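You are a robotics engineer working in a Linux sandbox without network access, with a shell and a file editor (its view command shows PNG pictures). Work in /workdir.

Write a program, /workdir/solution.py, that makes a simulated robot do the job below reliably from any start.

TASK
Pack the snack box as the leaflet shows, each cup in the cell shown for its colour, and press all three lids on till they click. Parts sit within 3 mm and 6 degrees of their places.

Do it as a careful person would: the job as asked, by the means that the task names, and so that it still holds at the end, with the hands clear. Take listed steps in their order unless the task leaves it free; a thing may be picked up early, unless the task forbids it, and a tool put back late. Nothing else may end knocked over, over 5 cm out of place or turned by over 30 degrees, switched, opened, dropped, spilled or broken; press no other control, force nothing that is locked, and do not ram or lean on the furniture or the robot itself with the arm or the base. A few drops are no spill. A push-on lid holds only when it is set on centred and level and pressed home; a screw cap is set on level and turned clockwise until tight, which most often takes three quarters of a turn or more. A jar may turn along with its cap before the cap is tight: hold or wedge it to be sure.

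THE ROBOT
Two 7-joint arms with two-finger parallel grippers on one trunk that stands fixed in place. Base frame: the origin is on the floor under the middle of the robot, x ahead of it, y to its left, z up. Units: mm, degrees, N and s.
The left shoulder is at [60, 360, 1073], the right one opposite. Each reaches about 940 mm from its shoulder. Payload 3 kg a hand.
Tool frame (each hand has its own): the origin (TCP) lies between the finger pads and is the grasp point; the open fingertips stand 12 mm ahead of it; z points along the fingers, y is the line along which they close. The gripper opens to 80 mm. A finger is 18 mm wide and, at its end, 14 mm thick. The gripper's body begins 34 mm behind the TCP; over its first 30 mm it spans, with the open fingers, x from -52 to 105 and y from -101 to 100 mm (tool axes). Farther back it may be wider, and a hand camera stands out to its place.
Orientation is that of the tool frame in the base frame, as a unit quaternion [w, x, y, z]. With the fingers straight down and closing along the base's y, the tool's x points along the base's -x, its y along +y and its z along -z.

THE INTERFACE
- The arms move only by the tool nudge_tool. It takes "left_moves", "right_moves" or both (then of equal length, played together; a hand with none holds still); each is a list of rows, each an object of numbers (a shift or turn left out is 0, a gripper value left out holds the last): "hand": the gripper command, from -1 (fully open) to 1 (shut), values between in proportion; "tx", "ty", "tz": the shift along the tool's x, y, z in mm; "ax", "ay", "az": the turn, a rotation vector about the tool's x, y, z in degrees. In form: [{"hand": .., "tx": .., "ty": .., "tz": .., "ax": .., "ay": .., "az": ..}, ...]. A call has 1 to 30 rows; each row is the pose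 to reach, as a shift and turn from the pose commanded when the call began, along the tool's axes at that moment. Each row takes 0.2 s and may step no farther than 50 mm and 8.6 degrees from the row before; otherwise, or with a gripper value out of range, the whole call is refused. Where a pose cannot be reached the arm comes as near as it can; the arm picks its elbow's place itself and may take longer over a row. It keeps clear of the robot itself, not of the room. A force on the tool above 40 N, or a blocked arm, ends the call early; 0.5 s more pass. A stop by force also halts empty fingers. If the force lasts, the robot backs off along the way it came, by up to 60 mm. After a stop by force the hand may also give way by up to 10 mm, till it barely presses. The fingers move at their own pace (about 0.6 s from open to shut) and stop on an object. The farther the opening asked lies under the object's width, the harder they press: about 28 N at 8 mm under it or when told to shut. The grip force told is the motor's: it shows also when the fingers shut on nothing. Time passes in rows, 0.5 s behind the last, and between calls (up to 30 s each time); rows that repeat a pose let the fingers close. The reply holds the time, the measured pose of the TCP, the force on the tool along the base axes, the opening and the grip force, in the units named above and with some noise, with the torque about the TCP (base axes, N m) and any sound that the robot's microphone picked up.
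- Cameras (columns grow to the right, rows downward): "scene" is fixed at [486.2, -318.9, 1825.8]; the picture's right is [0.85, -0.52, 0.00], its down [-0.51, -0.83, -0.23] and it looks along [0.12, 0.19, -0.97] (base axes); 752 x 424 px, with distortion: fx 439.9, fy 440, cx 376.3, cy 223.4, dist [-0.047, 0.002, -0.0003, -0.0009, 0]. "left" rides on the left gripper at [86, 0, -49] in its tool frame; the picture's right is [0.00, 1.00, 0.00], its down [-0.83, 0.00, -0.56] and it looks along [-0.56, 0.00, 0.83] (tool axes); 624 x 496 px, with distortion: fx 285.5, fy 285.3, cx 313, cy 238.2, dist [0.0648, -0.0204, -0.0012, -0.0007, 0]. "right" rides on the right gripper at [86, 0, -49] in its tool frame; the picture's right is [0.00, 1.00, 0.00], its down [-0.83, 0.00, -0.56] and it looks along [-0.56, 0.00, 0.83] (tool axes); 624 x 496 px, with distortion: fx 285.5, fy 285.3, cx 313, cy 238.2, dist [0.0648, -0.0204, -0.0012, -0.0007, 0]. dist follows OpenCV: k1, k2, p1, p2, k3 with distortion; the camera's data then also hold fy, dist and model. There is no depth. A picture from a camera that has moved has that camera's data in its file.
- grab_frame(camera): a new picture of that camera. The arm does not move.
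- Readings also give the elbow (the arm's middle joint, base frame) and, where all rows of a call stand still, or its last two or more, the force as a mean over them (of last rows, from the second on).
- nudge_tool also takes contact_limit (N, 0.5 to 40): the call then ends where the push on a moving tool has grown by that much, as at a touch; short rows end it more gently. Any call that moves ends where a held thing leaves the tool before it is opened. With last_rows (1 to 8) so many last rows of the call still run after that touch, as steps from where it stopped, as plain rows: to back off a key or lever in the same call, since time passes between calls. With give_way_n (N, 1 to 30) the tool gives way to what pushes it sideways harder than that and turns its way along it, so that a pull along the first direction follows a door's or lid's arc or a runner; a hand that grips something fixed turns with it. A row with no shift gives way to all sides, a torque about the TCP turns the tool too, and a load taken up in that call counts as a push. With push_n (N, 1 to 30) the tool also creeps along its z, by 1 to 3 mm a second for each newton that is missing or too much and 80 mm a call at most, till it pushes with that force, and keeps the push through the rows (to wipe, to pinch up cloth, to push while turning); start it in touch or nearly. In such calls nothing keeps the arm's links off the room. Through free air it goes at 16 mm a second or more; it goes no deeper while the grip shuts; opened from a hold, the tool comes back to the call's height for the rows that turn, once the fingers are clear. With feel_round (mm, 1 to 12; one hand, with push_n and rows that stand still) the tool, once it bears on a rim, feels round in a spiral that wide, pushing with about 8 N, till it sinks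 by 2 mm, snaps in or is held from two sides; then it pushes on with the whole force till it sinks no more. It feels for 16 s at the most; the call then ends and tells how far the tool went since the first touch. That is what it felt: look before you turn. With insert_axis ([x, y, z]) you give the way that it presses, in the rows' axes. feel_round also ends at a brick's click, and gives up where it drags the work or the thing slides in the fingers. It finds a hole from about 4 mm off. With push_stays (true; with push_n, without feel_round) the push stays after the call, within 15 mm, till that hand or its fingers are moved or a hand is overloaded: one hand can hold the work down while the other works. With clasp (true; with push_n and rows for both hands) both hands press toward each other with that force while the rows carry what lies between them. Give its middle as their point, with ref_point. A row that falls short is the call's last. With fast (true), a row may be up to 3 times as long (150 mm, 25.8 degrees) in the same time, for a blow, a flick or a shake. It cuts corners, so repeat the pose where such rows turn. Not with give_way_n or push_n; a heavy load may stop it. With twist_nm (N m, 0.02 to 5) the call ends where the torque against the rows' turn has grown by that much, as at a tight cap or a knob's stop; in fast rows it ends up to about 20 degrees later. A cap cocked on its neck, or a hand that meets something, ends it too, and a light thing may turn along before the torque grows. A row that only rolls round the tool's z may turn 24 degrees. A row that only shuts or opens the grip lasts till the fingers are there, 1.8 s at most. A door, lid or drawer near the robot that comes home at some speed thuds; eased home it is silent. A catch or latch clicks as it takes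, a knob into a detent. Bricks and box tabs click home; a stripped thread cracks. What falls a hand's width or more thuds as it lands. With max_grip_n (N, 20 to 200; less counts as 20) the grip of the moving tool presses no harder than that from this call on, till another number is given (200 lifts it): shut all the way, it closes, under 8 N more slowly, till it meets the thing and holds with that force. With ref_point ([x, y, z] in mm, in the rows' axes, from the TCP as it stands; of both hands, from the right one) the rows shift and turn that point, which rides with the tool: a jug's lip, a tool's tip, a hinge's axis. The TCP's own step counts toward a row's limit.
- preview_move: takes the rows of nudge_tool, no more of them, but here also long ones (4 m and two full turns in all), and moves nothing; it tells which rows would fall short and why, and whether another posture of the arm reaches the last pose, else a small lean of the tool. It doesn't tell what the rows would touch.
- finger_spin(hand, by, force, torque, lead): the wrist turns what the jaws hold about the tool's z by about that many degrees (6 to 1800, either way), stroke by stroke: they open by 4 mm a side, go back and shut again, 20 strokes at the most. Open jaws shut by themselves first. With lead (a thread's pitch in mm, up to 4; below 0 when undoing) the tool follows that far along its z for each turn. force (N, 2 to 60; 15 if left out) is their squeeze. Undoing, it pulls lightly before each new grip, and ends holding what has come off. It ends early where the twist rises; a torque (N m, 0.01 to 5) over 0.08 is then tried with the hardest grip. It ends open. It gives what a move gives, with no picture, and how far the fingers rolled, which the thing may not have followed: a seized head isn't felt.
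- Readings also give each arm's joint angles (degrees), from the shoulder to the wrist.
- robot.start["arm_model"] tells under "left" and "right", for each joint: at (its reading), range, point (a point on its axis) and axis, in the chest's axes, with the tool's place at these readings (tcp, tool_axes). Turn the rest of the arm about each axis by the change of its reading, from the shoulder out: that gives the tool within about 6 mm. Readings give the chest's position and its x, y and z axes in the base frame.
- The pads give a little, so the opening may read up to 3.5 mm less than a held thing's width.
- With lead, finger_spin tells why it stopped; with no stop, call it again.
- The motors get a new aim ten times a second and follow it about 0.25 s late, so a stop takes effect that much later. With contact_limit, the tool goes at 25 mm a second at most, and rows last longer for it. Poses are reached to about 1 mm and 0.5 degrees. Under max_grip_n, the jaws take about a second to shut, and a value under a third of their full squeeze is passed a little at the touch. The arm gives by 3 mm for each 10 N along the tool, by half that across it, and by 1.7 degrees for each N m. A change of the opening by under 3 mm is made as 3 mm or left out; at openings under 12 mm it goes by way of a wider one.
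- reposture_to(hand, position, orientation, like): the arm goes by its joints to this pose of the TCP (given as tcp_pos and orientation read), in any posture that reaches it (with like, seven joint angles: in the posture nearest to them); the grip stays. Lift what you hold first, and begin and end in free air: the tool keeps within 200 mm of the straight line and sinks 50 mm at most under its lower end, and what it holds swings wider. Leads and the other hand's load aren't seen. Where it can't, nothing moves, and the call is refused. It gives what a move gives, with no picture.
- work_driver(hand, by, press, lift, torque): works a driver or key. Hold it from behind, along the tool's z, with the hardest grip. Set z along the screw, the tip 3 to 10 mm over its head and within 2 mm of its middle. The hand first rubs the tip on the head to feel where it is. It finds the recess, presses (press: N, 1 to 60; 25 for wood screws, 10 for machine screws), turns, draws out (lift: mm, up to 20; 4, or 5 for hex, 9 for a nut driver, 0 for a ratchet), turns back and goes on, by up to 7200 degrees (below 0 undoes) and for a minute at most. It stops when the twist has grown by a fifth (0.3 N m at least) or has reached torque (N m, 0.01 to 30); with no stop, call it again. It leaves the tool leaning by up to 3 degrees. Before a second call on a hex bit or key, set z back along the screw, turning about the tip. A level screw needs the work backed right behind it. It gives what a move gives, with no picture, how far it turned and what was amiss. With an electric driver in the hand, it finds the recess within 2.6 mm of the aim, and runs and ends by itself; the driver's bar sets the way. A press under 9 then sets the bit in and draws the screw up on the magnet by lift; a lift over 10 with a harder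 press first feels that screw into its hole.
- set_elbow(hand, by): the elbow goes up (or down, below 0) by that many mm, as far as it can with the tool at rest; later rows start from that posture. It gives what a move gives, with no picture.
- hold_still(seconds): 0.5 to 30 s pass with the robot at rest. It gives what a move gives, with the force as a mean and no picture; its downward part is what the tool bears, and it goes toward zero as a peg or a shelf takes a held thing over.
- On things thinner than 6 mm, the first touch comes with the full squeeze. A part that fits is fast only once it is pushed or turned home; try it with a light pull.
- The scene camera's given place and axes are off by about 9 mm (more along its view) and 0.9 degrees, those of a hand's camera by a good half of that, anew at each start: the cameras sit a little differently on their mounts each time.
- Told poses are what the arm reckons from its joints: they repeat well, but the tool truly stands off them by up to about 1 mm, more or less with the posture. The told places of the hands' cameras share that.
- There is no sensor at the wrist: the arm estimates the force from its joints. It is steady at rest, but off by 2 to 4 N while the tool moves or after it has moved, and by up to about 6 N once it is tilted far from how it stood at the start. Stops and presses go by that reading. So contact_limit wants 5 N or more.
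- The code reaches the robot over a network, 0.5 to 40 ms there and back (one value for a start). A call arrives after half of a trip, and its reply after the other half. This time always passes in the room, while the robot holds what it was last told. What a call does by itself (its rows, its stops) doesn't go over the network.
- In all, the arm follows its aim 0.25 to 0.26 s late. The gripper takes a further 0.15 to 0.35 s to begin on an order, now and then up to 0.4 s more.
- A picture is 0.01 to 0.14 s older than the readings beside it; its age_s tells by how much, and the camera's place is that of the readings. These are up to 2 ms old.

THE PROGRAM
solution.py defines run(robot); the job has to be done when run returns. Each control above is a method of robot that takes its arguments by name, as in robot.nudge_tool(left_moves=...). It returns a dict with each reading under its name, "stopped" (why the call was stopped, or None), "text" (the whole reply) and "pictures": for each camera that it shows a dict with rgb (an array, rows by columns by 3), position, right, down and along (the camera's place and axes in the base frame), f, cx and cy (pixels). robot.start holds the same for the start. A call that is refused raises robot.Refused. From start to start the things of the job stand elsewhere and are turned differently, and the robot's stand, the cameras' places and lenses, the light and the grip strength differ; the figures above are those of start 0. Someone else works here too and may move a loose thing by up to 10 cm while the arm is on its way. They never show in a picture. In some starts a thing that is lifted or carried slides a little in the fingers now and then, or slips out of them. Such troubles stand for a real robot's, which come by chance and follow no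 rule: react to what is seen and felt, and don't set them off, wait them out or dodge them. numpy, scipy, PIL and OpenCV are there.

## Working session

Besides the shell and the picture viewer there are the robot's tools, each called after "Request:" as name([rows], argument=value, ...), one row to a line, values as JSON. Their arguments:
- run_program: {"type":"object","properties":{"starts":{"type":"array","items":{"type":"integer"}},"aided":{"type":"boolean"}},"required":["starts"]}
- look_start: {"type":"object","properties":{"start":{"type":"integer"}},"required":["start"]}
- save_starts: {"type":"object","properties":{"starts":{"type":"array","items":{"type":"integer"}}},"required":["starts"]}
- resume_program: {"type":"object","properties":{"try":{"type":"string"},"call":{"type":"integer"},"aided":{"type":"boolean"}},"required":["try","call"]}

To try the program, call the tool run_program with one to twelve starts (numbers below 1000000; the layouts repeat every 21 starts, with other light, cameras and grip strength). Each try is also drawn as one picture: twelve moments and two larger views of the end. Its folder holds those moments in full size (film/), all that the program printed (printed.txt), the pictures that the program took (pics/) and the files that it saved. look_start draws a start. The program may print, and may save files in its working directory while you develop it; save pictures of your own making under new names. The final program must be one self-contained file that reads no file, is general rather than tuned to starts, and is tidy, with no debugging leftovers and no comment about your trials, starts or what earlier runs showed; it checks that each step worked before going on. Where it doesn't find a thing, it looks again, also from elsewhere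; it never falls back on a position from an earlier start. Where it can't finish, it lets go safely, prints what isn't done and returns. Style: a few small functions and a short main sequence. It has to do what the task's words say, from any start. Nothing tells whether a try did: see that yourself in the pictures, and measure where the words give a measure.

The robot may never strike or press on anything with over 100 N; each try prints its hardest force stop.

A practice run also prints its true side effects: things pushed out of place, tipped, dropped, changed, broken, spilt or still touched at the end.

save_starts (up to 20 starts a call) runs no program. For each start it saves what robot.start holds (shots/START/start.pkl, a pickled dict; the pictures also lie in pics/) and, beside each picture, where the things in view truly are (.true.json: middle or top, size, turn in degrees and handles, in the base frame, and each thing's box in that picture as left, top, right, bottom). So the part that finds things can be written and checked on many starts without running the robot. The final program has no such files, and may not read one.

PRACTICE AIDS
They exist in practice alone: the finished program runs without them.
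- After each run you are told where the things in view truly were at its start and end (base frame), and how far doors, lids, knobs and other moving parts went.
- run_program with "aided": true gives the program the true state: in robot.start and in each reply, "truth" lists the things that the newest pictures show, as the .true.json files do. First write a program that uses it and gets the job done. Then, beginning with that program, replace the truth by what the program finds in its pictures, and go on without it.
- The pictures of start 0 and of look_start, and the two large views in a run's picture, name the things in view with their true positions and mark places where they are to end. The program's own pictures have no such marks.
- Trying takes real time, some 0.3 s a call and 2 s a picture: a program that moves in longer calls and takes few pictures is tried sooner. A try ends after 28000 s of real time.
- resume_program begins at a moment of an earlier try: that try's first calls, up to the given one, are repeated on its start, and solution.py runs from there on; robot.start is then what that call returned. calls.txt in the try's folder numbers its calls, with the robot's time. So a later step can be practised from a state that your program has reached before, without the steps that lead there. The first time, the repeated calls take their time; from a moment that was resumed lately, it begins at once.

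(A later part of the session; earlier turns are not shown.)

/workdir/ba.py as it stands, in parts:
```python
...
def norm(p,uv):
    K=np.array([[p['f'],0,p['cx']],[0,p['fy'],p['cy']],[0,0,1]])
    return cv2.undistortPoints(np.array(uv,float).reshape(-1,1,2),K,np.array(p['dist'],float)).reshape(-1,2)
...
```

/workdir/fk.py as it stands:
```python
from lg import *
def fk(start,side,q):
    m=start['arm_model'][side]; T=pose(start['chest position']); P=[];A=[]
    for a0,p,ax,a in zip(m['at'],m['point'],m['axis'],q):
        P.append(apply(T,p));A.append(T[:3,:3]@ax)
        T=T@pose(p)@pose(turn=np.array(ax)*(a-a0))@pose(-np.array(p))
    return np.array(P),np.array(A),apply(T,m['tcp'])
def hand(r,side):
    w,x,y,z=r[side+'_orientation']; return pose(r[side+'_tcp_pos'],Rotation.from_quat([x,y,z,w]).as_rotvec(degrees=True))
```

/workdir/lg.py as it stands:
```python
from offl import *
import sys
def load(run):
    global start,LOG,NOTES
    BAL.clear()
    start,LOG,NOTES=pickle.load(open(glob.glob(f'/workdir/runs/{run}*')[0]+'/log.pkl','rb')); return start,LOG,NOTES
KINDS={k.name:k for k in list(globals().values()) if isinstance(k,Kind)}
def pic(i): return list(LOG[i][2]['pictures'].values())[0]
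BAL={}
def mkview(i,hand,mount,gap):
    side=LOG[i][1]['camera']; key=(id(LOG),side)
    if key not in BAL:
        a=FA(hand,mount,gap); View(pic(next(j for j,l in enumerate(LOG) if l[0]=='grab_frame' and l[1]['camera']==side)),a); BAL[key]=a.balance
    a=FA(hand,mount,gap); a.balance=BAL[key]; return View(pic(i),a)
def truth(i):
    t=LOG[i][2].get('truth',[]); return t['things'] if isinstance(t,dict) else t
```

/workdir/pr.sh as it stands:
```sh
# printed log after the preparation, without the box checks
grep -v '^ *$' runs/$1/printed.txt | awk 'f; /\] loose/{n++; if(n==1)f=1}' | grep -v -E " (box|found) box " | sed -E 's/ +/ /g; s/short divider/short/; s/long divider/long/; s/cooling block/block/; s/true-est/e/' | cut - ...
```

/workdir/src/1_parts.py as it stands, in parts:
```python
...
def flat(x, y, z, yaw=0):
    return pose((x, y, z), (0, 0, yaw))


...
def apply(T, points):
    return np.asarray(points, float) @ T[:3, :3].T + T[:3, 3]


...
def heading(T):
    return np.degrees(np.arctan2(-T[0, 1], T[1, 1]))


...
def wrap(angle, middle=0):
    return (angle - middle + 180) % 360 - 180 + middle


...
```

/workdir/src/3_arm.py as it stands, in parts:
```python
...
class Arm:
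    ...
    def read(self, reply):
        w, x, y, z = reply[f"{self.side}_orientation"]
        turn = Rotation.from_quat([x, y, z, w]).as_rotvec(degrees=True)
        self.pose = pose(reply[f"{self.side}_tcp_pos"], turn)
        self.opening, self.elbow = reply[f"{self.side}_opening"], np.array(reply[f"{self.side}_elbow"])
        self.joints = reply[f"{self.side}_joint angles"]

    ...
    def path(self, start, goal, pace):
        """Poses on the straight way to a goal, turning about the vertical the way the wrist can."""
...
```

Request:
run_program(starts=[20,60,61,63,64,65,66,67,68,69,70,71])

```text
start 20: the program ran to its end; ended at 735 s after 434 calls; force stops 0; side effects: none; picture: runs/026_start20/film.png
truly, at the start (base frame, mm): snack box middle [683.0, 13.0, 767.0], turned 108.0 degrees; cooling block middle [468.0, 404.0, 758.0], turned -66.0 degrees; cooling block middle [503.0, 305.0, 758.0], turned -90.0 degrees; cooling block middle [491.0, 171.0, 757.0], turned -20.0 degrees; short divider middle [510.0, -195.0, 772.0], turned 0.0 degrees; short divider middle [510.0, -235.0, 772.0], turned 0.0 degrees; long divider middle [550.0, -155.0, 762.0], turned 0.0 degrees; pepper cup middle [556.0, -380.0, 770.0], turned -90.0 degrees; cucumber cup middle [472.0, -297.0, 770.0], turned -90.0 degrees; cheese cup middle [556.0, -297.0, 770.0], turned -90.0 degrees; olive cup middle [449.0, -381.0, 770.0], turned -69.0 degrees; hummus pot middle [640.0, -297.0, 770.0], turned -90.0 degrees; hummus pot middle [659.0, -229.0, 770.0], turned -3.0 degrees; dip lid middle [761.0, -275.0, 754.0], turned 117.0 degrees; dip lid middle [728.0, -380.0, 754.0], turned -90.0 degrees; snack box lid middle [675.0, 305.0, 778.0], turned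 -90.0 degrees
truly, at the end (base frame, mm): snack box middle [686.0, 17.0, 767.0], turned 109.0 degrees; cooling block middle [706.0, -46.0, 754.0], turned -71.0 degrees; cooling block middle [686.0, 17.0, 754.0], turned -71.0 degrees; cooling block middle [664.0, 79.0, 754.0], turned 109.0 degrees; short divider middle [696.0, -14.0, 768.0], turned 19.0 degrees; short divider middle [675.0, 48.0, 768.0], turned 19.0 degrees; long divider middle [685.0, 17.0, 778.0], turned 109.0 degrees; pepper cup middle [633.0, 68.0, 786.0], turned -76.0 degrees; cucumber cup middle [739.0, -35.0, 786.0], turned -86.0 degrees; cheese cup middle [675.0, -57.0, 786.0], turned -86.0 degrees; olive cup middle [696.0, 91.0, 786.0], turned -125.0 degrees; hummus pot middle [654.0, 6.0, 786.0], turned -76.0 degrees; hummus pot middle [717.0, 27.0, 786.0], turned 2.0 degrees; dip lid middle [717.0, 27.0, 805.0], turned 130.0 degrees; dip lid middle [654.0, 6.0, 805.0], turned -67.0 degrees; snack box lid middle [686.0, 17.0, 815.0], turned -71.0 degrees
The box is packed and all three lids have clicked.

start 60: the program ran to its end; ended at 737 s after 452 calls; force stops 0; side effects: none; picture: runs/026_start60/film.png
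truly, at the start (base frame, mm): snack box middle [480.0, 4.0, 767.0], turned -143.0 degrees; cooling block middle [413.0, 393.0, 758.0], turned -26.0 degrees; cooling block middle [418.0, 280.0, 758.0], turned -82.0 degrees; cooling block middle [430.0, 193.0, 758.0], turned -82.0 degrees; short divider middle [415.0, -201.0, 772.0], turned 2.0 degrees; short divider middle [416.0, -241.0, 772.0], turned 2.0 degrees; long divider middle [454.0, -160.0, 762.0], turned 2.0 degrees; pepper cup middle [466.0, -385.0, 770.0], turned -88.0 degrees; cucumber cup middle [380.0, -304.0, 770.0], turned -88.0 degrees; cheese cup middle [569.0, -207.0, 770.0], turned -65.0 degrees; olive cup middle [356.0, -396.0, 770.0], turned -97.0 degrees; hummus pot middle [469.0, -310.0, 770.0], turned -152.0 degrees; hummus pot middle [550.0, -382.0, 770.0], turned -88.0 degrees; dip lid middle [662.0, -270.0, 754.0], turned -109.0 degrees; dip lid middle [662.0, -405.0, 752.0], turned -174.0 degrees; snack box lid middle [588.0, 304.0, 778.0], turned -82.0 degrees
truly, at the end (base frame, mm): snack box middle [482.0, 2.0, 767.0], turned -143.0 degrees; cooling block middle [428.0, -37.0, 754.0], turned -142.0 degrees; cooling block middle [482.0, 3.0, 754.0], turned -143.0 degrees; cooling block middle [534.0, 45.0, 754.0], turned -143.0 degrees; short divider middle [455.0, -18.0, 768.0], turned 127.0 degrees; short divider middle [508.0, 23.0, 768.0], turned 127.0 degrees; long divider middle [482.0, 3.0, 778.0], turned 37.0 degrees; pepper cup middle [515.0, 69.0, 786.0], turned -46.0 degrees; cucumber cup middle [449.0, -64.0, 786.0], turned -46.0 degrees; cheese cup middle [410.0, -11.0, 786.0], turned -53.0 degrees; olive cup middle [555.0, 15.0, 786.0], turned -15.0 degrees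; hummus pot middle [500.0, -24.0, 786.0], turned 140.0 degrees; hummus pot middle [462.0, 30.0, 786.0], turned -56.0 degrees; dip lid middle [501.0, -24.0, 806.0], turned -167.0 degrees; dip lid middle [461.0, 30.0, 806.0], turned 137.0 degrees; snack box lid middle [482.0, 2.0, 815.0], turned 37.0 degrees
The box is packed and all three lids have clicked.

start 61: the program ran to its end; ended at 811 s after 479 calls; force stops 0; side effects: none; picture: runs/026_start61/film.png
truly, at the start (base frame, mm): snack box middle [811.0, 60.0, 767.0], turned -97.0 degrees; cooling block middle [667.0, 430.0, 758.0], turned -92.0 degrees; cooling block middle [664.0, 342.0, 758.0], turned -92.0 degrees; cooling block middle [641.0, 239.0, 758.0], turned -77.0 degrees; short divider middle [660.0, -145.0, 772.0], turned 0.0 degrees; short divider middle [660.0, -185.0, 772.0], turned 0.0 degrees; long divider middle [700.0, -105.0, 762.0], turned 0.0 degrees; pepper cup middle [706.0, -330.0, 770.0], turned -90.0 degrees; cucumber cup middle [622.0, -247.0, 770.0], turned -90.0 degrees; cheese cup middle [706.0, -247.0, 770.0], turned -90.0 degrees; olive cup middle [570.0, -346.0, 767.0], turned 19.0 degrees; hummus pot middle [790.0, -247.0, 770.0], turned -90.0 degrees; hummus pot middle [790.0, -330.0, 770.0], turned -90.0 degrees; dip lid middle [918.0, -245.0, 753.0], turned 66.0 degrees; dip lid middle [899.0, -335.0, 754.0], turned 70.0 degrees; snack box lid middle [836.0, 336.0, 778.0], turned -92.0 degrees
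truly, at the end (base frame, mm): snack box middle [640.0, 39.0, 767.0], turned -98.0 degrees; cooling block middle [630.0, -26.0, 754.0], turned -98.0 degrees; cooling block middle [640.0, 40.0, 754.0], turned -98.0 degrees; cooling block middle [648.0, 106.0, 754.0], turned -98.0 degrees; short divider middle [636.0, 7.0, 768.0], turned -8.0 degrees; short divider middle [645.0, 72.0, 768.0], turned -8.0 degrees; long divider middle [640.0, 40.0, 778.0], turned 82.0 degrees; pepper cup middle [617.0, 110.0, 786.0], turned -103.0 degrees; cucumber cup middle [664.0, -30.0, 786.0], turned -113.0 degrees; cheese cup middle [598.0, -22.0, 786.0], turned -104.0 degrees; olive cup middle [683.0, 99.0, 786.0], turned -34.0 degrees; hummus pot middle [673.0, 34.0, 786.0], turned -103.0 degrees; hummus pot middle [608.0, 44.0, 786.0], turned -103.0 degrees; dip lid middle [673.0, 34.0, 805.0], turned -178.0 degrees; dip lid middle [608.0, 45.0, 806.0], turned -43.0 degrees; snack box lid middle [640.0, 39.0, 814.0], turned -98.0 degrees
short divider: it has not been found yet
box lid: it slipped out of the left hand
The box is packed and all three lids have clicked.

start 63: the program ran to its end; ended at 1024 s after 598 calls; force stops 0; side effects: none; picture: runs/026_start63/film.png
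truly, at the start (base frame, mm): snack box middle [687.0, -24.0, 767.0], turned 174.0 degrees; cooling block middle [591.0, 369.0, 758.0], turned -136.0 degrees; cooling block middle [619.0, 245.0, 758.0], turned -99.0 degrees; cooling block middle [606.0, 158.0, 758.0], turned -99.0 degrees; short divider middle [630.0, -246.0, 772.0], turned -1.0 degrees; short divider middle [630.0, -286.0, 772.0], turned -1.0 degrees; long divider middle [671.0, -206.0, 762.0], turned -1.0 degrees; pepper cup middle [685.0, -453.0, 770.0], turned 17.0 degrees; cucumber cup middle [544.0, -344.0, 768.0], turned -172.0 degrees; cheese cup middle [675.0, -348.0, 770.0], turned -91.0 degrees; olive cup middle [590.0, -430.0, 770.0], turned -91.0 degrees; hummus pot middle [768.0, -333.0, 770.0], turned -94.0 degrees; hummus pot middle [758.0, -432.0, 770.0], turned -91.0 degrees; dip lid middle [847.0, -350.0, 754.0], turned -91.0 degrees; dip lid middle [846.0, -433.0, 754.0], turned -91.0 degrees; snack box lid middle [789.0, 218.0, 778.0], turned -99.0 degrees
truly, at the end (base frame, mm): snack box middle [661.0, -9.0, 767.0], turned 173.0 degrees; cooling block middle [726.0, -17.0, 754.0], turned 173.0 degrees; cooling block middle [661.0, -9.0, 754.0], turned 173.0 degrees; cooling block middle [594.0, 0.0, 754.0], turned 173.0 degrees; short divider middle [693.0, -13.0, 768.0], turned 83.0 degrees; short divider middle [628.0, -6.0, 768.0], turned 83.0 degrees; long divider middle [660.0, -9.0, 778.0], turned -7.0 degrees; pepper cup middle [591.0, -33.0, 786.0], turned 10.0 degrees; cucumber cup middle [730.0, 17.0, 786.0], turned 112.0 degrees; cheese cup middle [722.0, -51.0, 786.0], turned -103.0 degrees; olive cup middle [597.0, 32.0, 786.0], turned -20.0 degrees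; hummus pot middle [657.0, -41.0, 786.0], turned -92.0 degrees; dip lid middle [666.0, 24.0, 805.0], turned -103.0 degrees; dip lid middle [657.0, -41.0, 805.0], turned -149.0 degrees; snack box lid middle [661.0, -9.0, 815.0], turned -7.0 degrees; snack box cup board middle [719.0, -327.0, 749.0], turned -91.0 degrees
olive cup: it slipped out of the right hand
olive cup: it slipped out of the right hand
cucumber cup: it does not sit in its place
cucumber cup: the fingers missed it
dip lid: it slipped out of the right hand
The box is packed and all three lids have clicked.

start 64: the program ran to its end; ended at 774 s after 460 calls; force stops 0; side effects: none; picture: runs/026_start64/film.png
truly, at the start (base frame, mm): snack box middle [661.0, 1.0, 767.0], turned 8.0 degrees; cooling block middle [565.0, 359.0, 758.0], turned -75.0 degrees; cooling block middle [564.0, 247.0, 758.0], turned -90.0 degrees; cooling block middle [564.0, 159.0, 758.0], turned -90.0 degrees; short divider middle [560.0, -245.0, 772.0], turned 0.0 degrees; short divider middle [560.0, -285.0, 772.0], turned 0.0 degrees; long divider middle [600.0, -205.0, 762.0], turned 0.0 degrees; pepper cup middle [613.0, -451.0, 770.0], turned -40.0 degrees; cucumber cup middle [522.0, -347.0, 770.0], turned -90.0 degrees; cheese cup middle [606.0, -347.0, 770.0], turned -90.0 degrees; olive cup middle [508.0, -437.0, 770.0], turned -25.0 degrees; hummus pot middle [678.0, -330.0, 770.0], turned -6.0 degrees; hummus pot middle [690.0, -430.0, 770.0], turned -90.0 degrees; dip lid middle [865.0, -340.0, 746.0], turned -58.0 degrees; dip lid middle [778.0, -430.0, 754.0], turned -90.0 degrees; snack box lid middle [736.0, 248.0, 778.0], turned -90.0 degrees
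truly, at the end (base frame, mm): snack box middle [663.0, 2.0, 767.0], turned 9.0 degrees; cooling block middle [597.0, -7.0, 754.0], turned -171.0 degrees; cooling block middle [728.0, 12.0, 754.0], turned -171.0 degrees; short divider middle [630.0, -3.0, 768.0], turned 99.0 degrees; short divider middle [696.0, 7.0, 768.0], turned 99.0 degrees; long divider middle [663.0, 2.0, 778.0], turned 9.0 degrees; pepper cup middle [723.0, 44.0, 786.0], turned -25.0 degrees; cucumber cup middle [601.0, -41.0, 786.0], turned -67.0 degrees; cheese cup middle [592.0, 26.0, 786.0], turned -86.0 degrees; olive cup middle [733.0, -21.0, 786.0], turned 28.0 degrees; hummus pot middle [668.0, -29.0, 786.0], turned -2.0 degrees; hummus pot middle [657.0, 35.0, 786.0], turned -76.0 degrees; dip lid middle [657.0, 35.0, 805.0], turned -155.0 degrees; dip lid middle [668.0, -29.0, 805.0], turned -76.0 degrees; snack box lid middle [663.0, 2.0, 815.0], turned 9.0 degrees; snack box cup board middle [650.0, -325.0, 749.0], turned -90.0 degrees
The box is packed and all three lids have clicked.

start 65: the program ran to its end; ended at 421 s after 262 calls; force stops 0; side effects: snack olive on the floor; picture: runs/026_start65/film.png
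truly, at the start (base frame, mm): snack box middle [662.0, 85.0, 767.0], turned -101.0 degrees; cooling block middle [562.0, 458.0, 758.0], turned -59.0 degrees; cooling block middle [568.0, 352.0, 758.0], turned -90.0 degrees; cooling block middle [569.0, 264.0, 758.0], turned -90.0 degrees; short divider middle [560.0, -145.0, 772.0], turned 0.0 degrees; short divider middle [560.0, -185.0, 772.0], turned 0.0 degrees; long divider middle [600.0, -105.0, 762.0], turned 0.0 degrees; pepper cup middle [606.0, -330.0, 770.0], turned -90.0 degrees; cucumber cup middle [705.0, -149.0, 770.0], turned -2.0 degrees; cheese cup middle [606.0, -247.0, 770.0], turned -90.0 degrees; olive cup middle [467.0, -257.0, 766.0], turned -121.0 degrees; hummus pot middle [674.0, -223.0, 770.0], turned 91.0 degrees; hummus pot middle [690.0, -330.0, 770.0], turned -90.0 degrees; dip lid middle [889.0, -263.0, 746.0], turned 10.0 degrees; dip lid middle [826.0, -350.0, 751.0], turned 99.0 degrees; snack box lid middle [750.0, 355.0, 778.0], turned 84.0 degrees
truly, at the end (base frame, mm): snack box middle [622.0, 60.0, 767.0], turned -101.0 degrees; cooling block middle [609.0, -6.0, 754.0], turned -101.0 degrees; cooling block middle [622.0, 60.0, 754.0], turned -101.0 degrees; cooling block middle [635.0, 125.0, 754.0], turned -101.0 degrees; short divider middle [616.0, 27.0, 768.0], turned -11.0 degrees; short divider middle [629.0, 92.0, 768.0], turned -11.0 degrees; long divider middle [622.0, 60.0, 778.0], turned 79.0 degrees; pepper cup middle [606.0, -330.0, 770.0], turned -90.0 degrees; cucumber cup middle [705.0, -149.0, 770.0], turned -2.0 degrees; cheese cup middle [606.0, -247.0, 770.0], turned -90.0 degrees; olive cup middle [365.0, -107.0, 24.0], turned -19.0 degrees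; hummus pot middle [674.0, -223.0, 770.0], turned 91.0 degrees; hummus pot middle [690.0, -330.0, 770.0], turned -90.0 degrees; dip lid middle [889.0, -263.0, 746.0], turned 10.0 degrees; dip lid middle [826.0, -350.0, 751.0], turned 99.0 degrees; snack box lid middle [750.0, 355.0, 778.0], turned 84.0 degrees
olive cup: it slipped out of the right hand
Stopped: the olive cup is not to be seen. Not done: olive cup, cheese cup, cucumber cup, pepper cup, hummus pot, hummus pot, dip lid, dip lid, box lid

start 66: the program ran to its end; ended at 834 s after 504 calls; force stops 0; side effects: none; picture: runs/026_start66/film.png
truly, at the start (base frame, mm): snack box middle [604.0, 59.0, 767.0], turned -179.0 degrees; cooling block middle [453.0, 443.0, 758.0], turned -90.0 degrees; cooling block middle [453.0, 355.0, 758.0], turned -90.0 degrees; cooling block middle [391.0, 221.0, 757.0], turned -13.0 degrees; short divider middle [440.0, -168.0, 772.0], turned 4.0 degrees; short divider middle [443.0, -208.0, 772.0], turned 4.0 degrees; long divider middle [477.0, -125.0, 762.0], turned 4.0 degrees; pepper cup middle [498.0, -349.0, 770.0], turned -86.0 degrees; cucumber cup middle [409.0, -272.0, 770.0], turned -86.0 degrees; cheese cup middle [492.0, -267.0, 770.0], turned -86.0 degrees; olive cup middle [414.0, -355.0, 770.0], turned -86.0 degrees; hummus pot middle [564.0, -192.0, 770.0], turned -98.0 degrees; hummus pot middle [571.0, -295.0, 770.0], turned -130.0 degrees; dip lid middle [709.0, -257.0, 752.0], turned 169.0 degrees; dip lid middle [669.0, -338.0, 754.0], turned -86.0 degrees; snack box lid middle [625.0, 355.0, 778.0], turned -90.0 degrees
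truly, at the end (base frame, mm): snack box middle [605.0, 57.0, 767.0], turned -179.0 degrees; cooling block middle [539.0, 57.0, 754.0], turned -179.0 degrees; cooling block middle [607.0, 59.0, 754.0], turned -178.0 degrees; cooling block middle [671.0, 58.0, 754.0], turned 1.0 degrees; short divider middle [572.0, 56.0, 768.0], turned 91.0 degrees; short divider middle [638.0, 59.0, 768.0], turned 92.0 degrees; long divider middle [605.0, 58.0, 778.0], turned 2.0 degrees; pepper cup middle [671.0, 92.0, 786.0], turned -91.0 degrees; cucumber cup middle [539.0, 23.0, 786.0], turned -120.0 degrees; cheese cup middle [538.0, 89.0, 786.0], turned -107.0 degrees; olive cup middle [672.0, 25.0, 786.0], turned -100.0 degrees; hummus pot middle [606.0, 25.0, 786.0], turned -121.0 degrees; hummus pot middle [604.0, 91.0, 786.0], turned -142.0 degrees; dip lid middle [606.0, 25.0, 805.0], turned -164.0 degrees; dip lid middle [604.0, 91.0, 805.0], turned -90.0 degrees; snack box lid middle [605.0, 57.0, 815.0], turned 1.0 degrees
cooling block: it slipped out of the left hand
cheese cup: it slipped out of the right hand
pepper cup: the fingers missed it
The box is packed and all three lids have clicked.

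start 67: the program ran to its end; ended at 780 s after 461 calls; force stops 0; side effects: none; picture: runs/026_start67/film.png
truly, at the start (base frame, mm): snack box middle [639.0, 77.0, 767.0], turned -72.0 degrees; cooling block middle [522.0, 456.0, 758.0], turned -87.0 degrees; cooling block middle [553.0, 358.0, 758.0], turned -92.0 degrees; cooling block middle [550.0, 270.0, 758.0], turned -92.0 degrees; short divider middle [545.0, -147.0, 772.0], turned 1.0 degrees; short divider middle [546.0, -187.0, 772.0], turned 1.0 degrees; long divider middle [584.0, -106.0, 762.0], turned 1.0 degrees; pepper cup middle [594.0, -331.0, 770.0], turned -89.0 degrees; cucumber cup middle [659.0, -170.0, 770.0], turned -179.0 degrees; cheese cup middle [592.0, -248.0, 770.0], turned -89.0 degrees; olive cup middle [510.0, -333.0, 770.0], turned -89.0 degrees; hummus pot middle [676.0, -247.0, 770.0], turned -89.0 degrees; hummus pot middle [684.0, -348.0, 770.0], turned 55.0 degrees; dip lid middle [760.0, -226.0, 754.0], turned 53.0 degrees; dip lid middle [765.0, -329.0, 754.0], turned -89.0 degrees; snack box lid middle [725.0, 352.0, 778.0], turned -92.0 degrees
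truly, at the end (base frame, mm): snack box middle [639.0, 82.0, 767.0], turned -72.0 degrees; cooling block middle [660.0, 19.0, 754.0], turned -72.0 degrees; cooling block middle [640.0, 83.0, 754.0], turned -72.0 degrees; cooling block middle [619.0, 144.0, 754.0], turned -72.0 degrees; short divider middle [650.0, 51.0, 768.0], turned 18.0 degrees; short divider middle [629.0, 114.0, 768.0], turned 18.0 degrees; long divider middle [639.0, 83.0, 778.0], turned 108.0 degrees; pepper cup middle [588.0, 135.0, 786.0], turned -79.0 degrees; cucumber cup middle [692.0, 29.0, 786.0], turned -175.0 degrees; cheese cup middle [629.0, 9.0, 786.0], turned -86.0 degrees; olive cup middle [650.0, 155.0, 786.0], turned -116.0 degrees; hummus pot middle [671.0, 92.0, 786.0], turned -86.0 degrees; hummus pot middle [609.0, 71.0, 786.0], turned 69.0 degrees; dip lid middle [671.0, 92.0, 805.0], turned 56.0 degrees; dip lid middle [609.0, 71.0, 806.0], turned -76.0 degrees; snack box lid middle [639.0, 82.0, 815.0], turned -72.0 degrees
The box is packed and all three lids have clicked.

start 68: the program ran to its end; ended at 755 s after 448 calls; force stops 0; side effects: none; picture: runs/026_start68/film.png
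truly, at the start (base frame, mm): snack box middle [722.0, 107.0, 767.0], turned 178.0 degrees; cooling block middle [674.0, 461.0, 758.0], turned -97.0 degrees; cooling block middle [663.0, 374.0, 758.0], turned -97.0 degrees; cooling block middle [652.0, 286.0, 758.0], turned -97.0 degrees; short divider middle [653.0, -162.0, 772.0], turned 0.0 degrees; short divider middle [653.0, -202.0, 772.0], turned 0.0 degrees; long divider middle [693.0, -122.0, 762.0], turned 0.0 degrees; pepper cup middle [700.0, -347.0, 770.0], turned -90.0 degrees; cucumber cup middle [585.0, -253.0, 770.0], turned -140.0 degrees; cheese cup middle [780.0, -269.0, 770.0], turned 31.0 degrees; olive cup middle [616.0, -347.0, 770.0], turned -90.0 degrees; hummus pot middle [778.0, -174.0, 770.0], turned -68.0 degrees; hummus pot middle [784.0, -347.0, 770.0], turned -90.0 degrees; dip lid middle [876.0, -37.0, 746.0], turned 110.0 degrees; dip lid middle [871.0, -346.0, 754.0], turned -90.0 degrees; snack box lid middle [834.0, 353.0, 778.0], turned -97.0 degrees
truly, at the end (base frame, mm): snack box middle [665.0, 10.0, 767.0], turned 178.0 degrees; cooling block middle [731.0, 7.0, 754.0], turned 178.0 degrees; cooling block middle [664.0, 10.0, 754.0], turned 178.0 degrees; cooling block middle [598.0, 14.0, 754.0], turned 178.0 degrees; short divider middle [698.0, 9.0, 768.0], turned 88.0 degrees; short divider middle [632.0, 12.0, 768.0], turned 88.0 degrees; long divider middle [665.0, 10.0, 778.0], turned -2.0 degrees; pepper cup middle [598.0, -20.0, 786.0], turned -97.0 degrees; cucumber cup middle [733.0, 41.0, 786.0], turned -157.0 degrees; cheese cup middle [731.0, -25.0, 786.0], turned 24.0 degrees; olive cup middle [601.0, 46.0, 786.0], turned -96.0 degrees; hummus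 pot middle [664.0, -23.0, 786.0], turned -97.0 degrees; dip lid middle [666.0, 45.0, 805.0], turned -137.0 degrees; dip lid middle [664.0, -23.0, 805.0], turned -177.0 degrees; snack box lid middle [665.0, 11.0, 815.0], turned -2.0 degrees; snack box lid board middle [754.0, 363.0, 744.0], turned -97.0 degrees
The box is packed and all three lids have clicked.

start 69: the program ran to its end; ended at 787 s after 467 calls; force stops 0; side effects: none; picture: runs/026_start69/film.png
truly, at the start (base frame, mm): snack box middle [805.0, -49.0, 767.0], turned 17.0 degrees; cooling block middle [645.0, 348.0, 758.0], turned 80.0 degrees; cooling block middle [653.0, 255.0, 758.0], turned -90.0 degrees; cooling block middle [665.0, 151.0, 758.0], turned -59.0 degrees; short divider middle [657.0, -247.0, 772.0], turned -1.0 degrees; short divider middle [656.0, -287.0, 772.0], turned -1.0 degrees; long divider middle [698.0, -207.0, 762.0], turned -1.0 degrees; pepper cup middle [699.0, -433.0, 770.0], turned -91.0 degrees; cucumber cup middle [596.0, -351.0, 770.0], turned 79.0 degrees; cheese cup middle [791.0, -269.0, 770.0], turned 143.0 degrees; olive cup middle [615.0, -431.0, 770.0], turned -91.0 degrees; hummus pot middle [785.0, -351.0, 770.0], turned -91.0 degrees; hummus pot middle [705.0, -354.0, 770.0], turned -115.0 degrees; dip lid middle [871.0, -414.0, 754.0], turned 101.0 degrees; dip lid middle [785.0, -428.0, 754.0], turned -169.0 degrees; snack box lid middle [825.0, 255.0, 778.0], turned -90.0 degrees
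truly, at the end (base frame, mm): snack box middle [665.0, 1.0, 767.0], turned 16.0 degrees; cooling block middle [603.0, -17.0, 754.0], turned 16.0 degrees; cooling block middle [665.0, 2.0, 754.0], turned -164.0 degrees; cooling block middle [729.0, 20.0, 754.0], turned 16.0 degrees; short divider middle [634.0, -8.0, 768.0], turned 106.0 degrees; short divider middle [697.0, 10.0, 768.0], turned 106.0 degrees; long divider middle [666.0, 1.0, 778.0], turned 16.0 degrees; pepper cup middle [721.0, 50.0, 786.0], turned -70.0 degrees; cucumber cup middle [611.0, -49.0, 786.0], turned 90.0 degrees; cheese cup middle [593.0, 13.0, 786.0], turned 155.0 degrees; olive cup middle [738.0, -13.0, 786.0], turned -71.0 degrees; hummus pot middle [655.0, 33.0, 786.0], turned -80.0 degrees; hummus pot middle [675.0, -32.0, 786.0], turned -104.0 degrees; dip lid middle [655.0, 33.0, 805.0], turned 32.0 degrees; dip lid middle [675.0, -32.0, 806.0], turned -148.0 degrees; snack box lid middle [665.0, 1.0, 815.0], turned 16.0 degrees
The box is packed and all three lids have clicked.

start 70: the program ran to its end; ended at 828 s after 486 calls; force stops 0; side effects: none; picture: runs/026_start70/film.png
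truly, at the start (base frame, mm): snack box middle [732.0, -69.0, 767.0], turned -166.0 degrees; cooling block middle [644.0, 336.0, 758.0], turned -87.0 degrees; cooling block middle [608.0, 254.0, 758.0], turned -86.0 degrees; cooling block middle [667.0, 125.0, 758.0], turned -178.0 degrees; short divider middle [660.0, -245.0, 772.0], turned 0.0 degrees; short divider middle [660.0, -285.0, 772.0], turned 0.0 degrees; long divider middle [700.0, -205.0, 762.0], turned 0.0 degrees; pepper cup middle [706.0, -430.0, 770.0], turned -90.0 degrees; cucumber cup middle [622.0, -347.0, 770.0], turned -90.0 degrees; cheese cup middle [706.0, -347.0, 770.0], turned -90.0 degrees; olive cup middle [595.0, -433.0, 770.0], turned -34.0 degrees; hummus pot middle [802.0, -324.0, 770.0], turned -165.0 degrees; hummus pot middle [821.0, -438.0, 770.0], turned -159.0 degrees; dip lid middle [937.0, -333.0, 751.0], turned 120.0 degrees; dip lid middle [926.0, -434.0, 752.0], turned 176.0 degrees; snack box lid middle [821.0, 258.0, 778.0], turned -87.0 degrees
truly, at the end (base frame, mm): snack box middle [665.0, -25.0, 767.0], turned -178.0 degrees; cooling block middle [600.0, -26.0, 754.0], turned -178.0 degrees; cooling block middle [665.0, -24.0, 754.0], turned -178.0 degrees; cooling block middle [732.0, -22.0, 754.0], turned -179.0 degrees; short divider middle [633.0, -26.0, 768.0], turned 92.0 degrees; short divider middle [698.0, -24.0, 768.0], turned 92.0 degrees; long divider middle [665.0, -25.0, 778.0], turned 2.0 degrees; pepper cup middle [731.0, 11.0, 786.0], turned -83.0 degrees; cucumber cup middle [600.0, -60.0, 786.0], turned -93.0 degrees; cheese cup middle [599.0, 7.0, 786.0], turned -93.0 degrees; olive cup middle [732.0, -56.0, 786.0], turned -28.0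 degrees; hummus pot middle [666.0, -58.0, 786.0], turned -168.0 degrees; dip lid middle [666.0, -58.0, 805.0], turned -102.0 degrees; dip lid middle [664.0, 9.0, 806.0], turned -47.0 degrees; snack box lid middle [666.0, -24.0, 815.0], turned 2.0 degrees; snack box cup board middle [750.0, -325.0, 749.0], turned -90.0 degrees
The box is packed and all three lids have clicked.

start 71: the program ran to its end; ended at 757 s after 454 calls; force stops 0; side effects: none; picture: runs/026_start71/film.png
truly, at the start (base frame, mm): snack box middle [716.0, 8.0, 767.0], turned 6.0 degrees; cooling block middle [585.0, 388.0, 758.0], turned -114.0 degrees; cooling block middle [601.0, 292.0, 758.0], turned -90.0 degrees; cooling block middle [585.0, 173.0, 758.0], turned 45.0 degrees; short divider middle [610.0, -195.0, 772.0], turned 0.0 degrees; short divider middle [610.0, -235.0, 772.0], turned 0.0 degrees; long divider middle [650.0, -155.0, 762.0], turned 0.0 degrees; pepper cup middle [629.0, -395.0, 770.0], turned 118.0 degrees; cucumber cup middle [522.0, -300.0, 767.0], turned -6.0 degrees; cheese cup middle [656.0, -297.0, 770.0], turned -90.0 degrees; olive cup middle [770.0, -208.0, 770.0], turned -130.0 degrees; hummus pot middle [740.0, -297.0, 770.0], turned -90.0 degrees; hummus pot middle [740.0, -380.0, 770.0], turned -90.0 degrees; dip lid middle [862.0, -303.0, 754.0], turned -179.0 degrees; dip lid middle [828.0, -380.0, 754.0], turned -90.0 degrees; snack box lid middle [773.0, 292.0, 778.0], turned -90.0 degrees
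truly, at the end (base frame, mm): snack box middle [656.0, 7.0, 767.0], turned 6.0 degrees; cooling block middle [589.0, 1.0, 754.0], turned -174.0 degrees; cooling block middle [657.0, 7.0, 754.0], turned -174.0 degrees; cooling block middle [722.0, 15.0, 754.0], turned 6.0 degrees; short divider middle [623.0, 4.0, 768.0], turned 96.0 degrees; short divider middle [689.0, 10.0, 768.0], turned 96.0 degrees; long divider middle [655.0, 7.0, 778.0], turned 6.0 degrees; pepper cup middle [718.0, 47.0, 786.0], turned 129.0 degrees; cucumber cup middle [594.0, -33.0, 786.0], turned 45.0 degrees; cheese cup middle [587.0, 33.0, 786.0], turned -88.0 degrees; olive cup middle [724.0, -19.0, 786.0], turned -139.0 degrees; hummus pot middle [660.0, -26.0, 786.0], turned -88.0 degrees; hummus pot middle [652.0, 40.0, 786.0], turned -78.0 degrees; dip lid middle [660.0, -25.0, 806.0], turned 42.0 degrees; dip lid middle [652.0, 39.0, 806.0], turned -78.0 degrees; snack box lid middle [656.0, 7.0, 815.0], turned 6.0 degrees
The box is packed and all three lids have clicked.
```

```bash
cd /workdir; cp solution.py solution_026.py; ls runs/026_start65 runs/026_start65/film; ls runs/026_start65/pics | tail -40 | paste -sd' '; sed -n '222,240p' runs/026_start65/calls.txt | cut -c1-220; cat runs/026_start65/printed.txt
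```

```text
runs/026_start65:
calls.txt
film
film.png
pics
printed.txt
solution.py

runs/026_start65/film:
00_0s.png
01_27s.png
02_46s.png
03_73s.png
04_94s.png
05_134s.png
06_159s.png
07_201s.png
08_238s.png
09_298s.png
10_354s.png
11_421s.png
217_right.json 217_right.png 225_left.json 225_left.png 230_right.json 230_right.png 232_right.json 232_right.png 236_right.json 236_right.png 245_right.json 245_right.png 258_right.json 258_right.png 260_right.json 260_right.png 262_right.json 262_right.png 275_right.json 275_right.png 277_right.json 277_right.png 280_right.json 280_right.png 282_right.json 282_right.png 284_right.json 284_right.png 286_right.json 286_right.png 288_right.json 288_right.png 291_left.json 291_left.png 293_left.json 293_left.png 295_left.json 295_left.png 298_left.json 298_left.png
222 362.7 s nudge_tool
223 362.7 s grab_frame
224 366.6 s nudge_tool
225 366.6 s grab_frame
226 370.4 s nudge_tool
227 370.4 s grab_frame
228 371.9 s nudge_tool
229 372.9 s nudge_tool
230 376.2 s nudge_tool
231 377.7 s nudge_tool
232 379.2 s nudge_tool
233 381.0 s nudge_tool
234 382.3 s nudge_tool
235 383.8 s nudge_tool
236 384.8 s nudge_tool
237 386.3 s nudge_tool
238 388.8 s nudge_tool
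239 388.8 s grab_frame
240 390.9 s nudge_tool
olive cup: it slipped out of the right hand
Stopped: the olive cup is not to be seen. Not done: olive cup, cheese cup, cucumber cup, pepper cup, hummus pot, hummus pot, dip lid, dip lid, box lid
```

View /workdir/runs/026_start65/film.png

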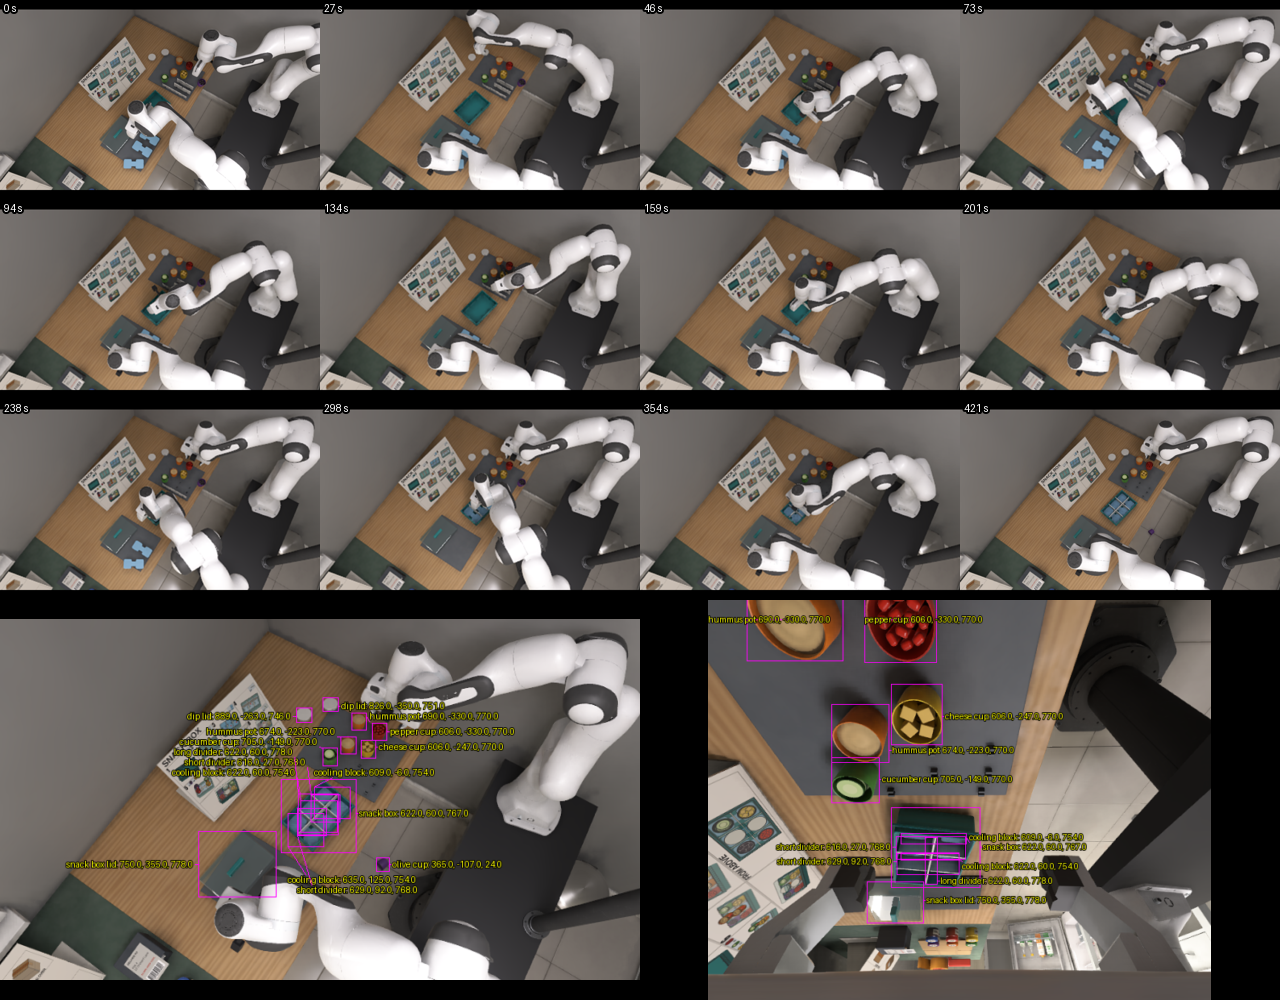

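```bash
cd /workdir && cat > tol.py <<'E'
# each line: start | box x y yaw | blocks | shorts | long | pepper | cucumber | cheese | olive | pots | dip lids | lid
import sys,numpy as np
S=[[(-66.3,0),(0,0),(66.3,0)],[(33,0),(-33,0)],[(0,0)],[(-66.3,-33.3)],[(66.3,33.3)],[(66.3,-33.3)],[(-66.3,33.3)],[(0,33.3),(0,-33.3)],[(0,33.3),(0,-33.3)],[(0,0)]]
N='block short long pepper cucumber cheese olive pot dip lid'.split()
for line in sys.stdin:
    s,b,*g=line.split('|'); x,y,a=map(float,b.split()); best=None
    for flip in (0,180):
        c,sn=np.cos(np.radians(a+flip)),np.sin(np.radians(a+flip)); e=[]
        for n,slots,t in zip(N,S,g):
            for p in np.array(t.split(),float).reshape(-1,2)-(x,y):
                q=np.array([c*p[0]+sn*p[1],-sn*p[0]+c*p[1]]); e.append((round(float(min(np.linalg.norm(q-k) for k in slots)),1),n))
        if best is None or max(e)<max(best): best=e
    print(s,len(best),'parts, worst',sorted(best)[::-1][:2])
E
python3 tol.py <<'E'
58|635 26 168|700 11 634 26 570 40|667 18 603 33|635 26|563 8|707 44|693 -20|578 72|642 57 628 -6|642 57 628 -6|635 26
59|665 6 27|606 -22 665 7 724 37|635 -8 695 21|666 6|709 66|621 -54|592 7|740 6|651 36 680 -23|680 -23 652 36|665 6
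20|686 17 109|706 -46 686 17 664 79|696 -14 675 48|685 17|633 68|739 -35|675 -57|696 91|654 6 717 27|717 27 654 6|686 17
60|482 2 -143|428 -37 482 3 534 45|455 -18 508 23|482 3|515 69|449 -64|410 -11|555 15|500 -24 462 30|501 -24 461 30|482 2
61|640 39 -98|630 -26 640 40 648 106|636 7 645 72|640 40|617 110|664 -30|598 -22|683 99|673 34 608 44|673 34 608 45|640 39
63|661 -9 173|726 -17 661 -9 594 0|693 -13 628 -6|660 -9|591 -33|730 17|722 -51|597 32|657 -41|666 24 657 -41|661 -9
64|663 2 9|597 -7 728 12|630 -3 696 7|663 2|723 44|601 -41|592 26|733 -21|668 -29 657 35|657 35 668 -29|663 2
66|605 57 -179|539 57 607 59 671 58|572 56 638 59|605 58|671 92|539 23|538 89|672 25|606 25 604 91|606 25 604 91|605 57
67|639 82 -72|660 19 640 83 619 144|650 51 629 114|639 83|588 135|692 29|629 9|650 155|671 92 609 71|671 92 609 71|639 82
68|665 10 178|731 7 664 10 598 14|698 9 632 12|665 10|598 -20|733 41|731 -25|601 46|664 -23|666 45 664 -23|665 11
69|665 1 16|603 -17 665 2 729 20|634 -8 697 10|666 1|721 50|611 -49|593 13|738 -13|655 33 675 -32|655 33 675 -32|665 1
70|665 -25 -178|600 -26 665 -24 732 -22|633 -26 698 -24|665 -25|731 11|600 -60|599 7|732 -56|666 -58|666 -58 664 9|666 -24
71|656 7 6|589 1 657 7 722 15|623 4 689 10|655 7|718 47|594 -33|587 33|724 -19|660 -26 652 40|660 -25 652 39|656 7
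E
cat > tmp/x.py <<'E'
from fk import *
import os
np.set_printoptions(precision=0)
for r in sorted(glob.glob('runs/01[5-9]*')+glob.glob('runs/02[0-4]*')):
    if 'slipped out' not in open(r+'/printed.txt').read() or not os.path.exists(r+'/log.pkl'): continue
    start,LOG,NOTES=pickle.load(open(r+'/log.pkl','rb')); lastgrip={}
    for i,(n,kw,rep) in enumerate(LOG):
        if n!='nudge_tool': continue
        side='left' if 'left_moves' in kw else 'right'
        if 'hand' in kw[side+'_moves'][0]: lastgrip[side]=(np.array(rep[side+'_tcp_pos']),rep['t'],rep[side+'_opening'])
        if 'left the tool' in (rep['stopped'] or '') and side in lastgrip:
            p,t,o=lastgrip[side]; d=np.array(rep[side+'_tcp_pos'])-p
            print(r[5:],i,'w',round(o),'dt',round(rep['t']-t,1),'up',round(d[2]),'side',round(norm(d[:2])))
E
python3 tmp/x.py
```

```text
58 15 parts, worst [(1.6, 'pot'), (1.6, 'dip')]
59 15 parts, worst [(2.1, 'dip'), (2.1, 'block')]
20 15 parts, worst [(1.6, 'block'), (1.2, 'cheese')]
60 15 parts, worst [(3.2, 'block'), (2.1, 'pot')]
61 15 parts, worst [(1.8, 'block'), (1.7, 'dip')]
63 14 parts, worst [(2.3, 'olive'), (1.5, 'block')]
64 14 parts, worst [(1.9, 'pot'), (1.9, 'dip')]
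66 15 parts, worst [(2.8, 'block'), (1.4, 'short')]
67 15 parts, worst [(1.8, 'pot'), (1.8, 'dip')]
68 14 parts, worst [(1.8, 'block'), (1.7, 'dip')]
69 15 parts, worst [(2.0, 'cheese'), (1.9, 'pepper')]
70 14 parts, worst [(1.8, 'cheese'), (1.8, 'block')]
71 15 parts, worst [(1.4, 'olive'), (1.4, 'block')]
015_start7 191 w 30 dt 2.7 up 75 side 74
016_start26 356 w 50 dt 1.2 up 75 side 1
016_start28 159 w 29 dt 39.3 up 97 side 85
016_start28 300 w 29 dt 27.1 up 108 side 198
016_start28 323 w 29 dt 3.1 up 72 side 113
016_start28 372 w 29 dt 70.0 up 73 side 0
016_start29 345 w 50 dt 3.6 up 74 side 216
016_start31 311 w 30 dt 29.0 up 188 side 138
017_start28 114 w 3 dt 1.6 up 73 side 0
017_start28 342 w 50 dt 3.1 up 74 side 148
018_start35 87 w 3 dt 4.0 up 74 side 175
018_start35 370 w 50 dt 1.2 up 74 side 0
018_start35 525 w 57 dt 2.4 up 75 side 72
018_start37 451 w 48 dt 1.6 up 109 side 1
018_start37 625 w 16 dt 1.2 up 78 side 1
018_start40 95 w 3 dt 11.8 up 40 side 162
018_start40 261 w 3 dt 2.4 up 75 side 29
018_start42 378 w 50 dt 3.5 up 82 side 107
018_start43 545 w 50 dt 4.1 up 76 side 264
019_start31 221 w 47 dt 1.6 up 109 side 0
020_start40 273 w 47 dt 1.3 up 84 side 0
021_start32 320 w 26 dt 1.6 up 109 side 1
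023_start44 85 w 3 dt 1.2 up 75 side 0
024_start48 234 w 51 dt 1.0 up 74 side 1
024_start48 315 w 51 dt 1.3 up 74 side 0
024_start48 357 w 50 dt 1.0 up 74 side 0
024_start51 412 w 57 dt 1.2 up 79 side 1
024_start51 474 w 16 dt 1.2 up 69 side 0
024_start53 139 w 30 dt 0.9 up 72 side 1
```

```bash
cd /workdir && cat > tmp/x.py <<'E'
from fk import *
import os
np.set_printoptions(precision=2)
rows=[]
for r in sorted(glob.glob('runs/01[5-8]*')+glob.glob('runs/02[34]*')):
    if not os.path.exists(r+'/log.pkl'): continue
    start,LOG,NOTES=pickle.load(open(r+'/log.pkl','rb')); box=None
    for j,(what,name,T,vs) in enumerate(NOTES):
        if name=='box' and what in('box','found','calib'): box=T
        if what=='after' and name=='cooling block':
            P=inv(box)@T; sx=min((-66.3,0,66.3),key=lambda x:abs(x-P[0,3]))
            if abs(P[2,3]-4)>4: continue
            # truth: mean over the following replies until the lid goes on
            es=[]
            for n,kw,rep in LOG[vs[0][0]:vs[0][0]+1]:
                t=rep.get('truth',[]); t=t['things'] if isinstance(t,dict) else t
                b=[q for q in t if q['name']=='snack box']; c=[q for q in t if 'block' in q['name']]
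                if b and c:
                    B=flat(*b[0]['centre'][:2],740,heading(box)); q=min((apply(inv(B),q['centre']) for q in c),key=lambda q:norm(q[:2]-(sx,0))); es.append(q[:2]-(sx,0))
            if es: rows.append((sx,P[0,3]-sx,P[1,3],*es[0]))
R=np.array(rows); print(len(R))
for sx in (-66.3,0,66.3):
    A=R[R[:,0]==sx]; print(sx,len(A),'est mean',A[:,1:3].mean(0),'sd',A[:,1:3].std(0),'true mean',A[:,3:].mean(0),'sd',A[:,3:].std(0),'diff mean',(A[:,1:3]-A[:,3:]).mean(0),'sd',(A[:,1:3]-A[:,3:]).std(0))
    print('   est  max',np.sort(norm(A[:,1:3],axis=1))[-8:],'\n   true max',np.sort(norm(A[:,3:],axis=1))[-8:], 'range',A[:,3:].min(0),A[:,3:].max(0))
t=LOG[-1][2]['truth']; t=t['things'] if isinstance(t,dict) else t
print([q for q in t if q['name'] in('snack box',) or 'block' in q['name']][:2])
E
python3 tmp/x.py; grep -n "pic\|after" /dev/null; sh pr.sh 024_start49 | grep "after block"
```

```text
113
-66.3 40 est mean [-0.    0.16] sd [0.66 0.52] true mean [-0.09 -0.14] sd [0.67 0.79] diff mean [0.09 0.3 ] sd [0.55 0.54]
   est  max [1.07 1.1  1.19 1.22 1.3  1.38 1.42 1.68] 
   true max [1.26 1.29 1.34 1.4  1.58 1.67 1.77 2.04] range [-1.38 -1.7 ] [1.13 1.66]
0 39 est mean [-0.21 -0.1 ] sd [0.52 0.67] true mean [-0.35 -0.3 ] sd [0.51 0.9 ] diff mean [0.14 0.21] sd [0.37 0.54]
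   est  max [1.08 1.13 1.15 1.18 1.2  1.33 1.33 2.07] 
   true max [1.41 1.41 1.41 1.41 1.41 1.41 2.   3.  ] range [-1.21 -1.6 ] [0.89 2.94]
66.3 34 est mean [0.04 0.09] sd [0.62 0.63] true mean [ 0.11 -0.18] sd [0.58 0.91] diff mean [-0.07  0.27] sd [0.64 0.59]
   est  max [1.11 1.15 1.18 1.27 1.38 1.38 1.42 2.12] 
   true max [1.47 1.48 1.49 1.62 1.63 1.81 1.88 2.12] range [-1.11 -1.76] [1.38 1.8 ]
[{'name': 'snack box', 'centre': [627.0, 61.0, 767.0], 'size': [214.0, 148.0, 54.0], 'yaw': -153.0, 'tilt': 0, 'foot_top_z': [740.0, 794.0]}, {'name': 'cooling block', 'centre': [568.0, 31.0, 754.0], 'size': [58.0, 126.0, 20.0], 'yaw': 27.0, 'tilt': 0, 'foot_top_z': [744.0, 764.0]}]
[149] n27 after block (727.4,-2.5,739.1) y-75.7 t2.8 sup [0.83] off [-0.8 0.5 -4.9 1.4 -2.4 -0.1] | e [-1.1 0.1 4.9] y-166.0 t0
[171] n32 after block (662.9,-19.1,741.2) y-76.1 t1.6 sup [0.94] off [-0.1 0. -2.8 1. -1.2 -0.5] | e [-0.7 -0.1 2.8] y-166.0 t0
[207] n43 after block (598.2,-35.2,741.6) y-76.0 t0.9 sup [0.96] off [-0.1 -0.7 -2.4 0.7 -0.5 -0.5] | e [-0. -0.8 2.4] y-166.0 t0
```

```bash
cd /workdir && cat > tmp/x.py <<'E'
from fk import *
import os
np.set_printoptions(precision=2)
rows=[]
def blocks(rep,est):
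    t=rep.get('truth',[]); t=t['things'] if isinstance(t,dict) else t
    b=[q for q in t if q['name']=='snack box']; c=[q for q in t if 'block' in q['name']]
    if not b or len(c)<3: return None
    yaw=b[0]['yaw']+180*(abs(wrap(b[0]['yaw']-heading(est)))>90)
    # finer yaw from the fitted box
    B=flat(*b[0]['centre'][:2],740,heading(est) if abs(wrap(yaw-heading(est)))<1 else yaw)
    P=np.array(sorted((apply(inv(B),q['centre']) for q in c),key=lambda p:p[0]))
    if abs(P[:,2]-14).max()>2: return None
    return P[:,:2]-[[-66.3,0],[0,0],[66.3,0]]
for r in sorted(glob.glob('runs/01[5-8]*')+glob.glob('runs/02[34]*')):
    if not os.path.exists(r+'/log.pkl'): continue
    start,LOG,NOTES=pickle.load(open(r+'/log.pkl','rb')); box=None; st={}
    for j,(what,name,T,vs) in enumerate(NOTES):
        if name=='box' and what in('box','found','calib'): box=T
        if what=='after':
            for i in range(vs[0][0],min(len(LOG),vs[0][0]+3)):
                e=blocks(LOG[i][2],box)
                if e is not None: st[name]=e; break
    keys=['cooling block','long divider','pepper cup','dip lid','box lid']
    if all(k in st for k in keys): rows.append([st[k] for k in keys]); print(r[5:],[round(norm(st[k],axis=1).max(),1) for k in keys]) if max(norm(st[k],axis=1).max() for k in keys)>2.2 else 0
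R=np.array(rows); print(R.shape)
for i,k in enumerate(keys): print(k,'rms',np.sqrt((R[:,i]**2).mean((0,1))),'max',norm(R[:,i],axis=2).max().round(1))
E
python3 tmp/x.py
```

```text
016_start22 [np.float64(1.0), np.float64(2.0), np.float64(2.0), np.float64(2.0), np.float64(2.2)]
016_start34 [np.float64(1.4), np.float64(2.4), np.float64(2.4), np.float64(2.4), np.float64(2.4)]
018_start37 [np.float64(3.0), np.float64(3.2), np.float64(3.2), np.float64(2.0), np.float64(3.2)]
018_start43 [np.float64(1.9), np.float64(2.0), np.float64(1.8), np.float64(2.4), np.float64(2.7)]
024_start49 [np.float64(1.4), np.float64(2.0), np.float64(2.0), np.float64(2.0), np.float64(2.2)]
024_start51 [np.float64(2.4), np.float64(1.4), np.float64(1.4), np.float64(1.4), np.float64(2.1)]
(33, 5, 3, 2)
cooling block rms [0.7  0.91] max 3.0
long divider rms [0.76 0.97] max 3.2
pepper cup rms [0.76 0.97] max 3.2
dip lid rms [0.88 1.03] max 2.4
box lid rms [0.88 1.04] max 3.2
```

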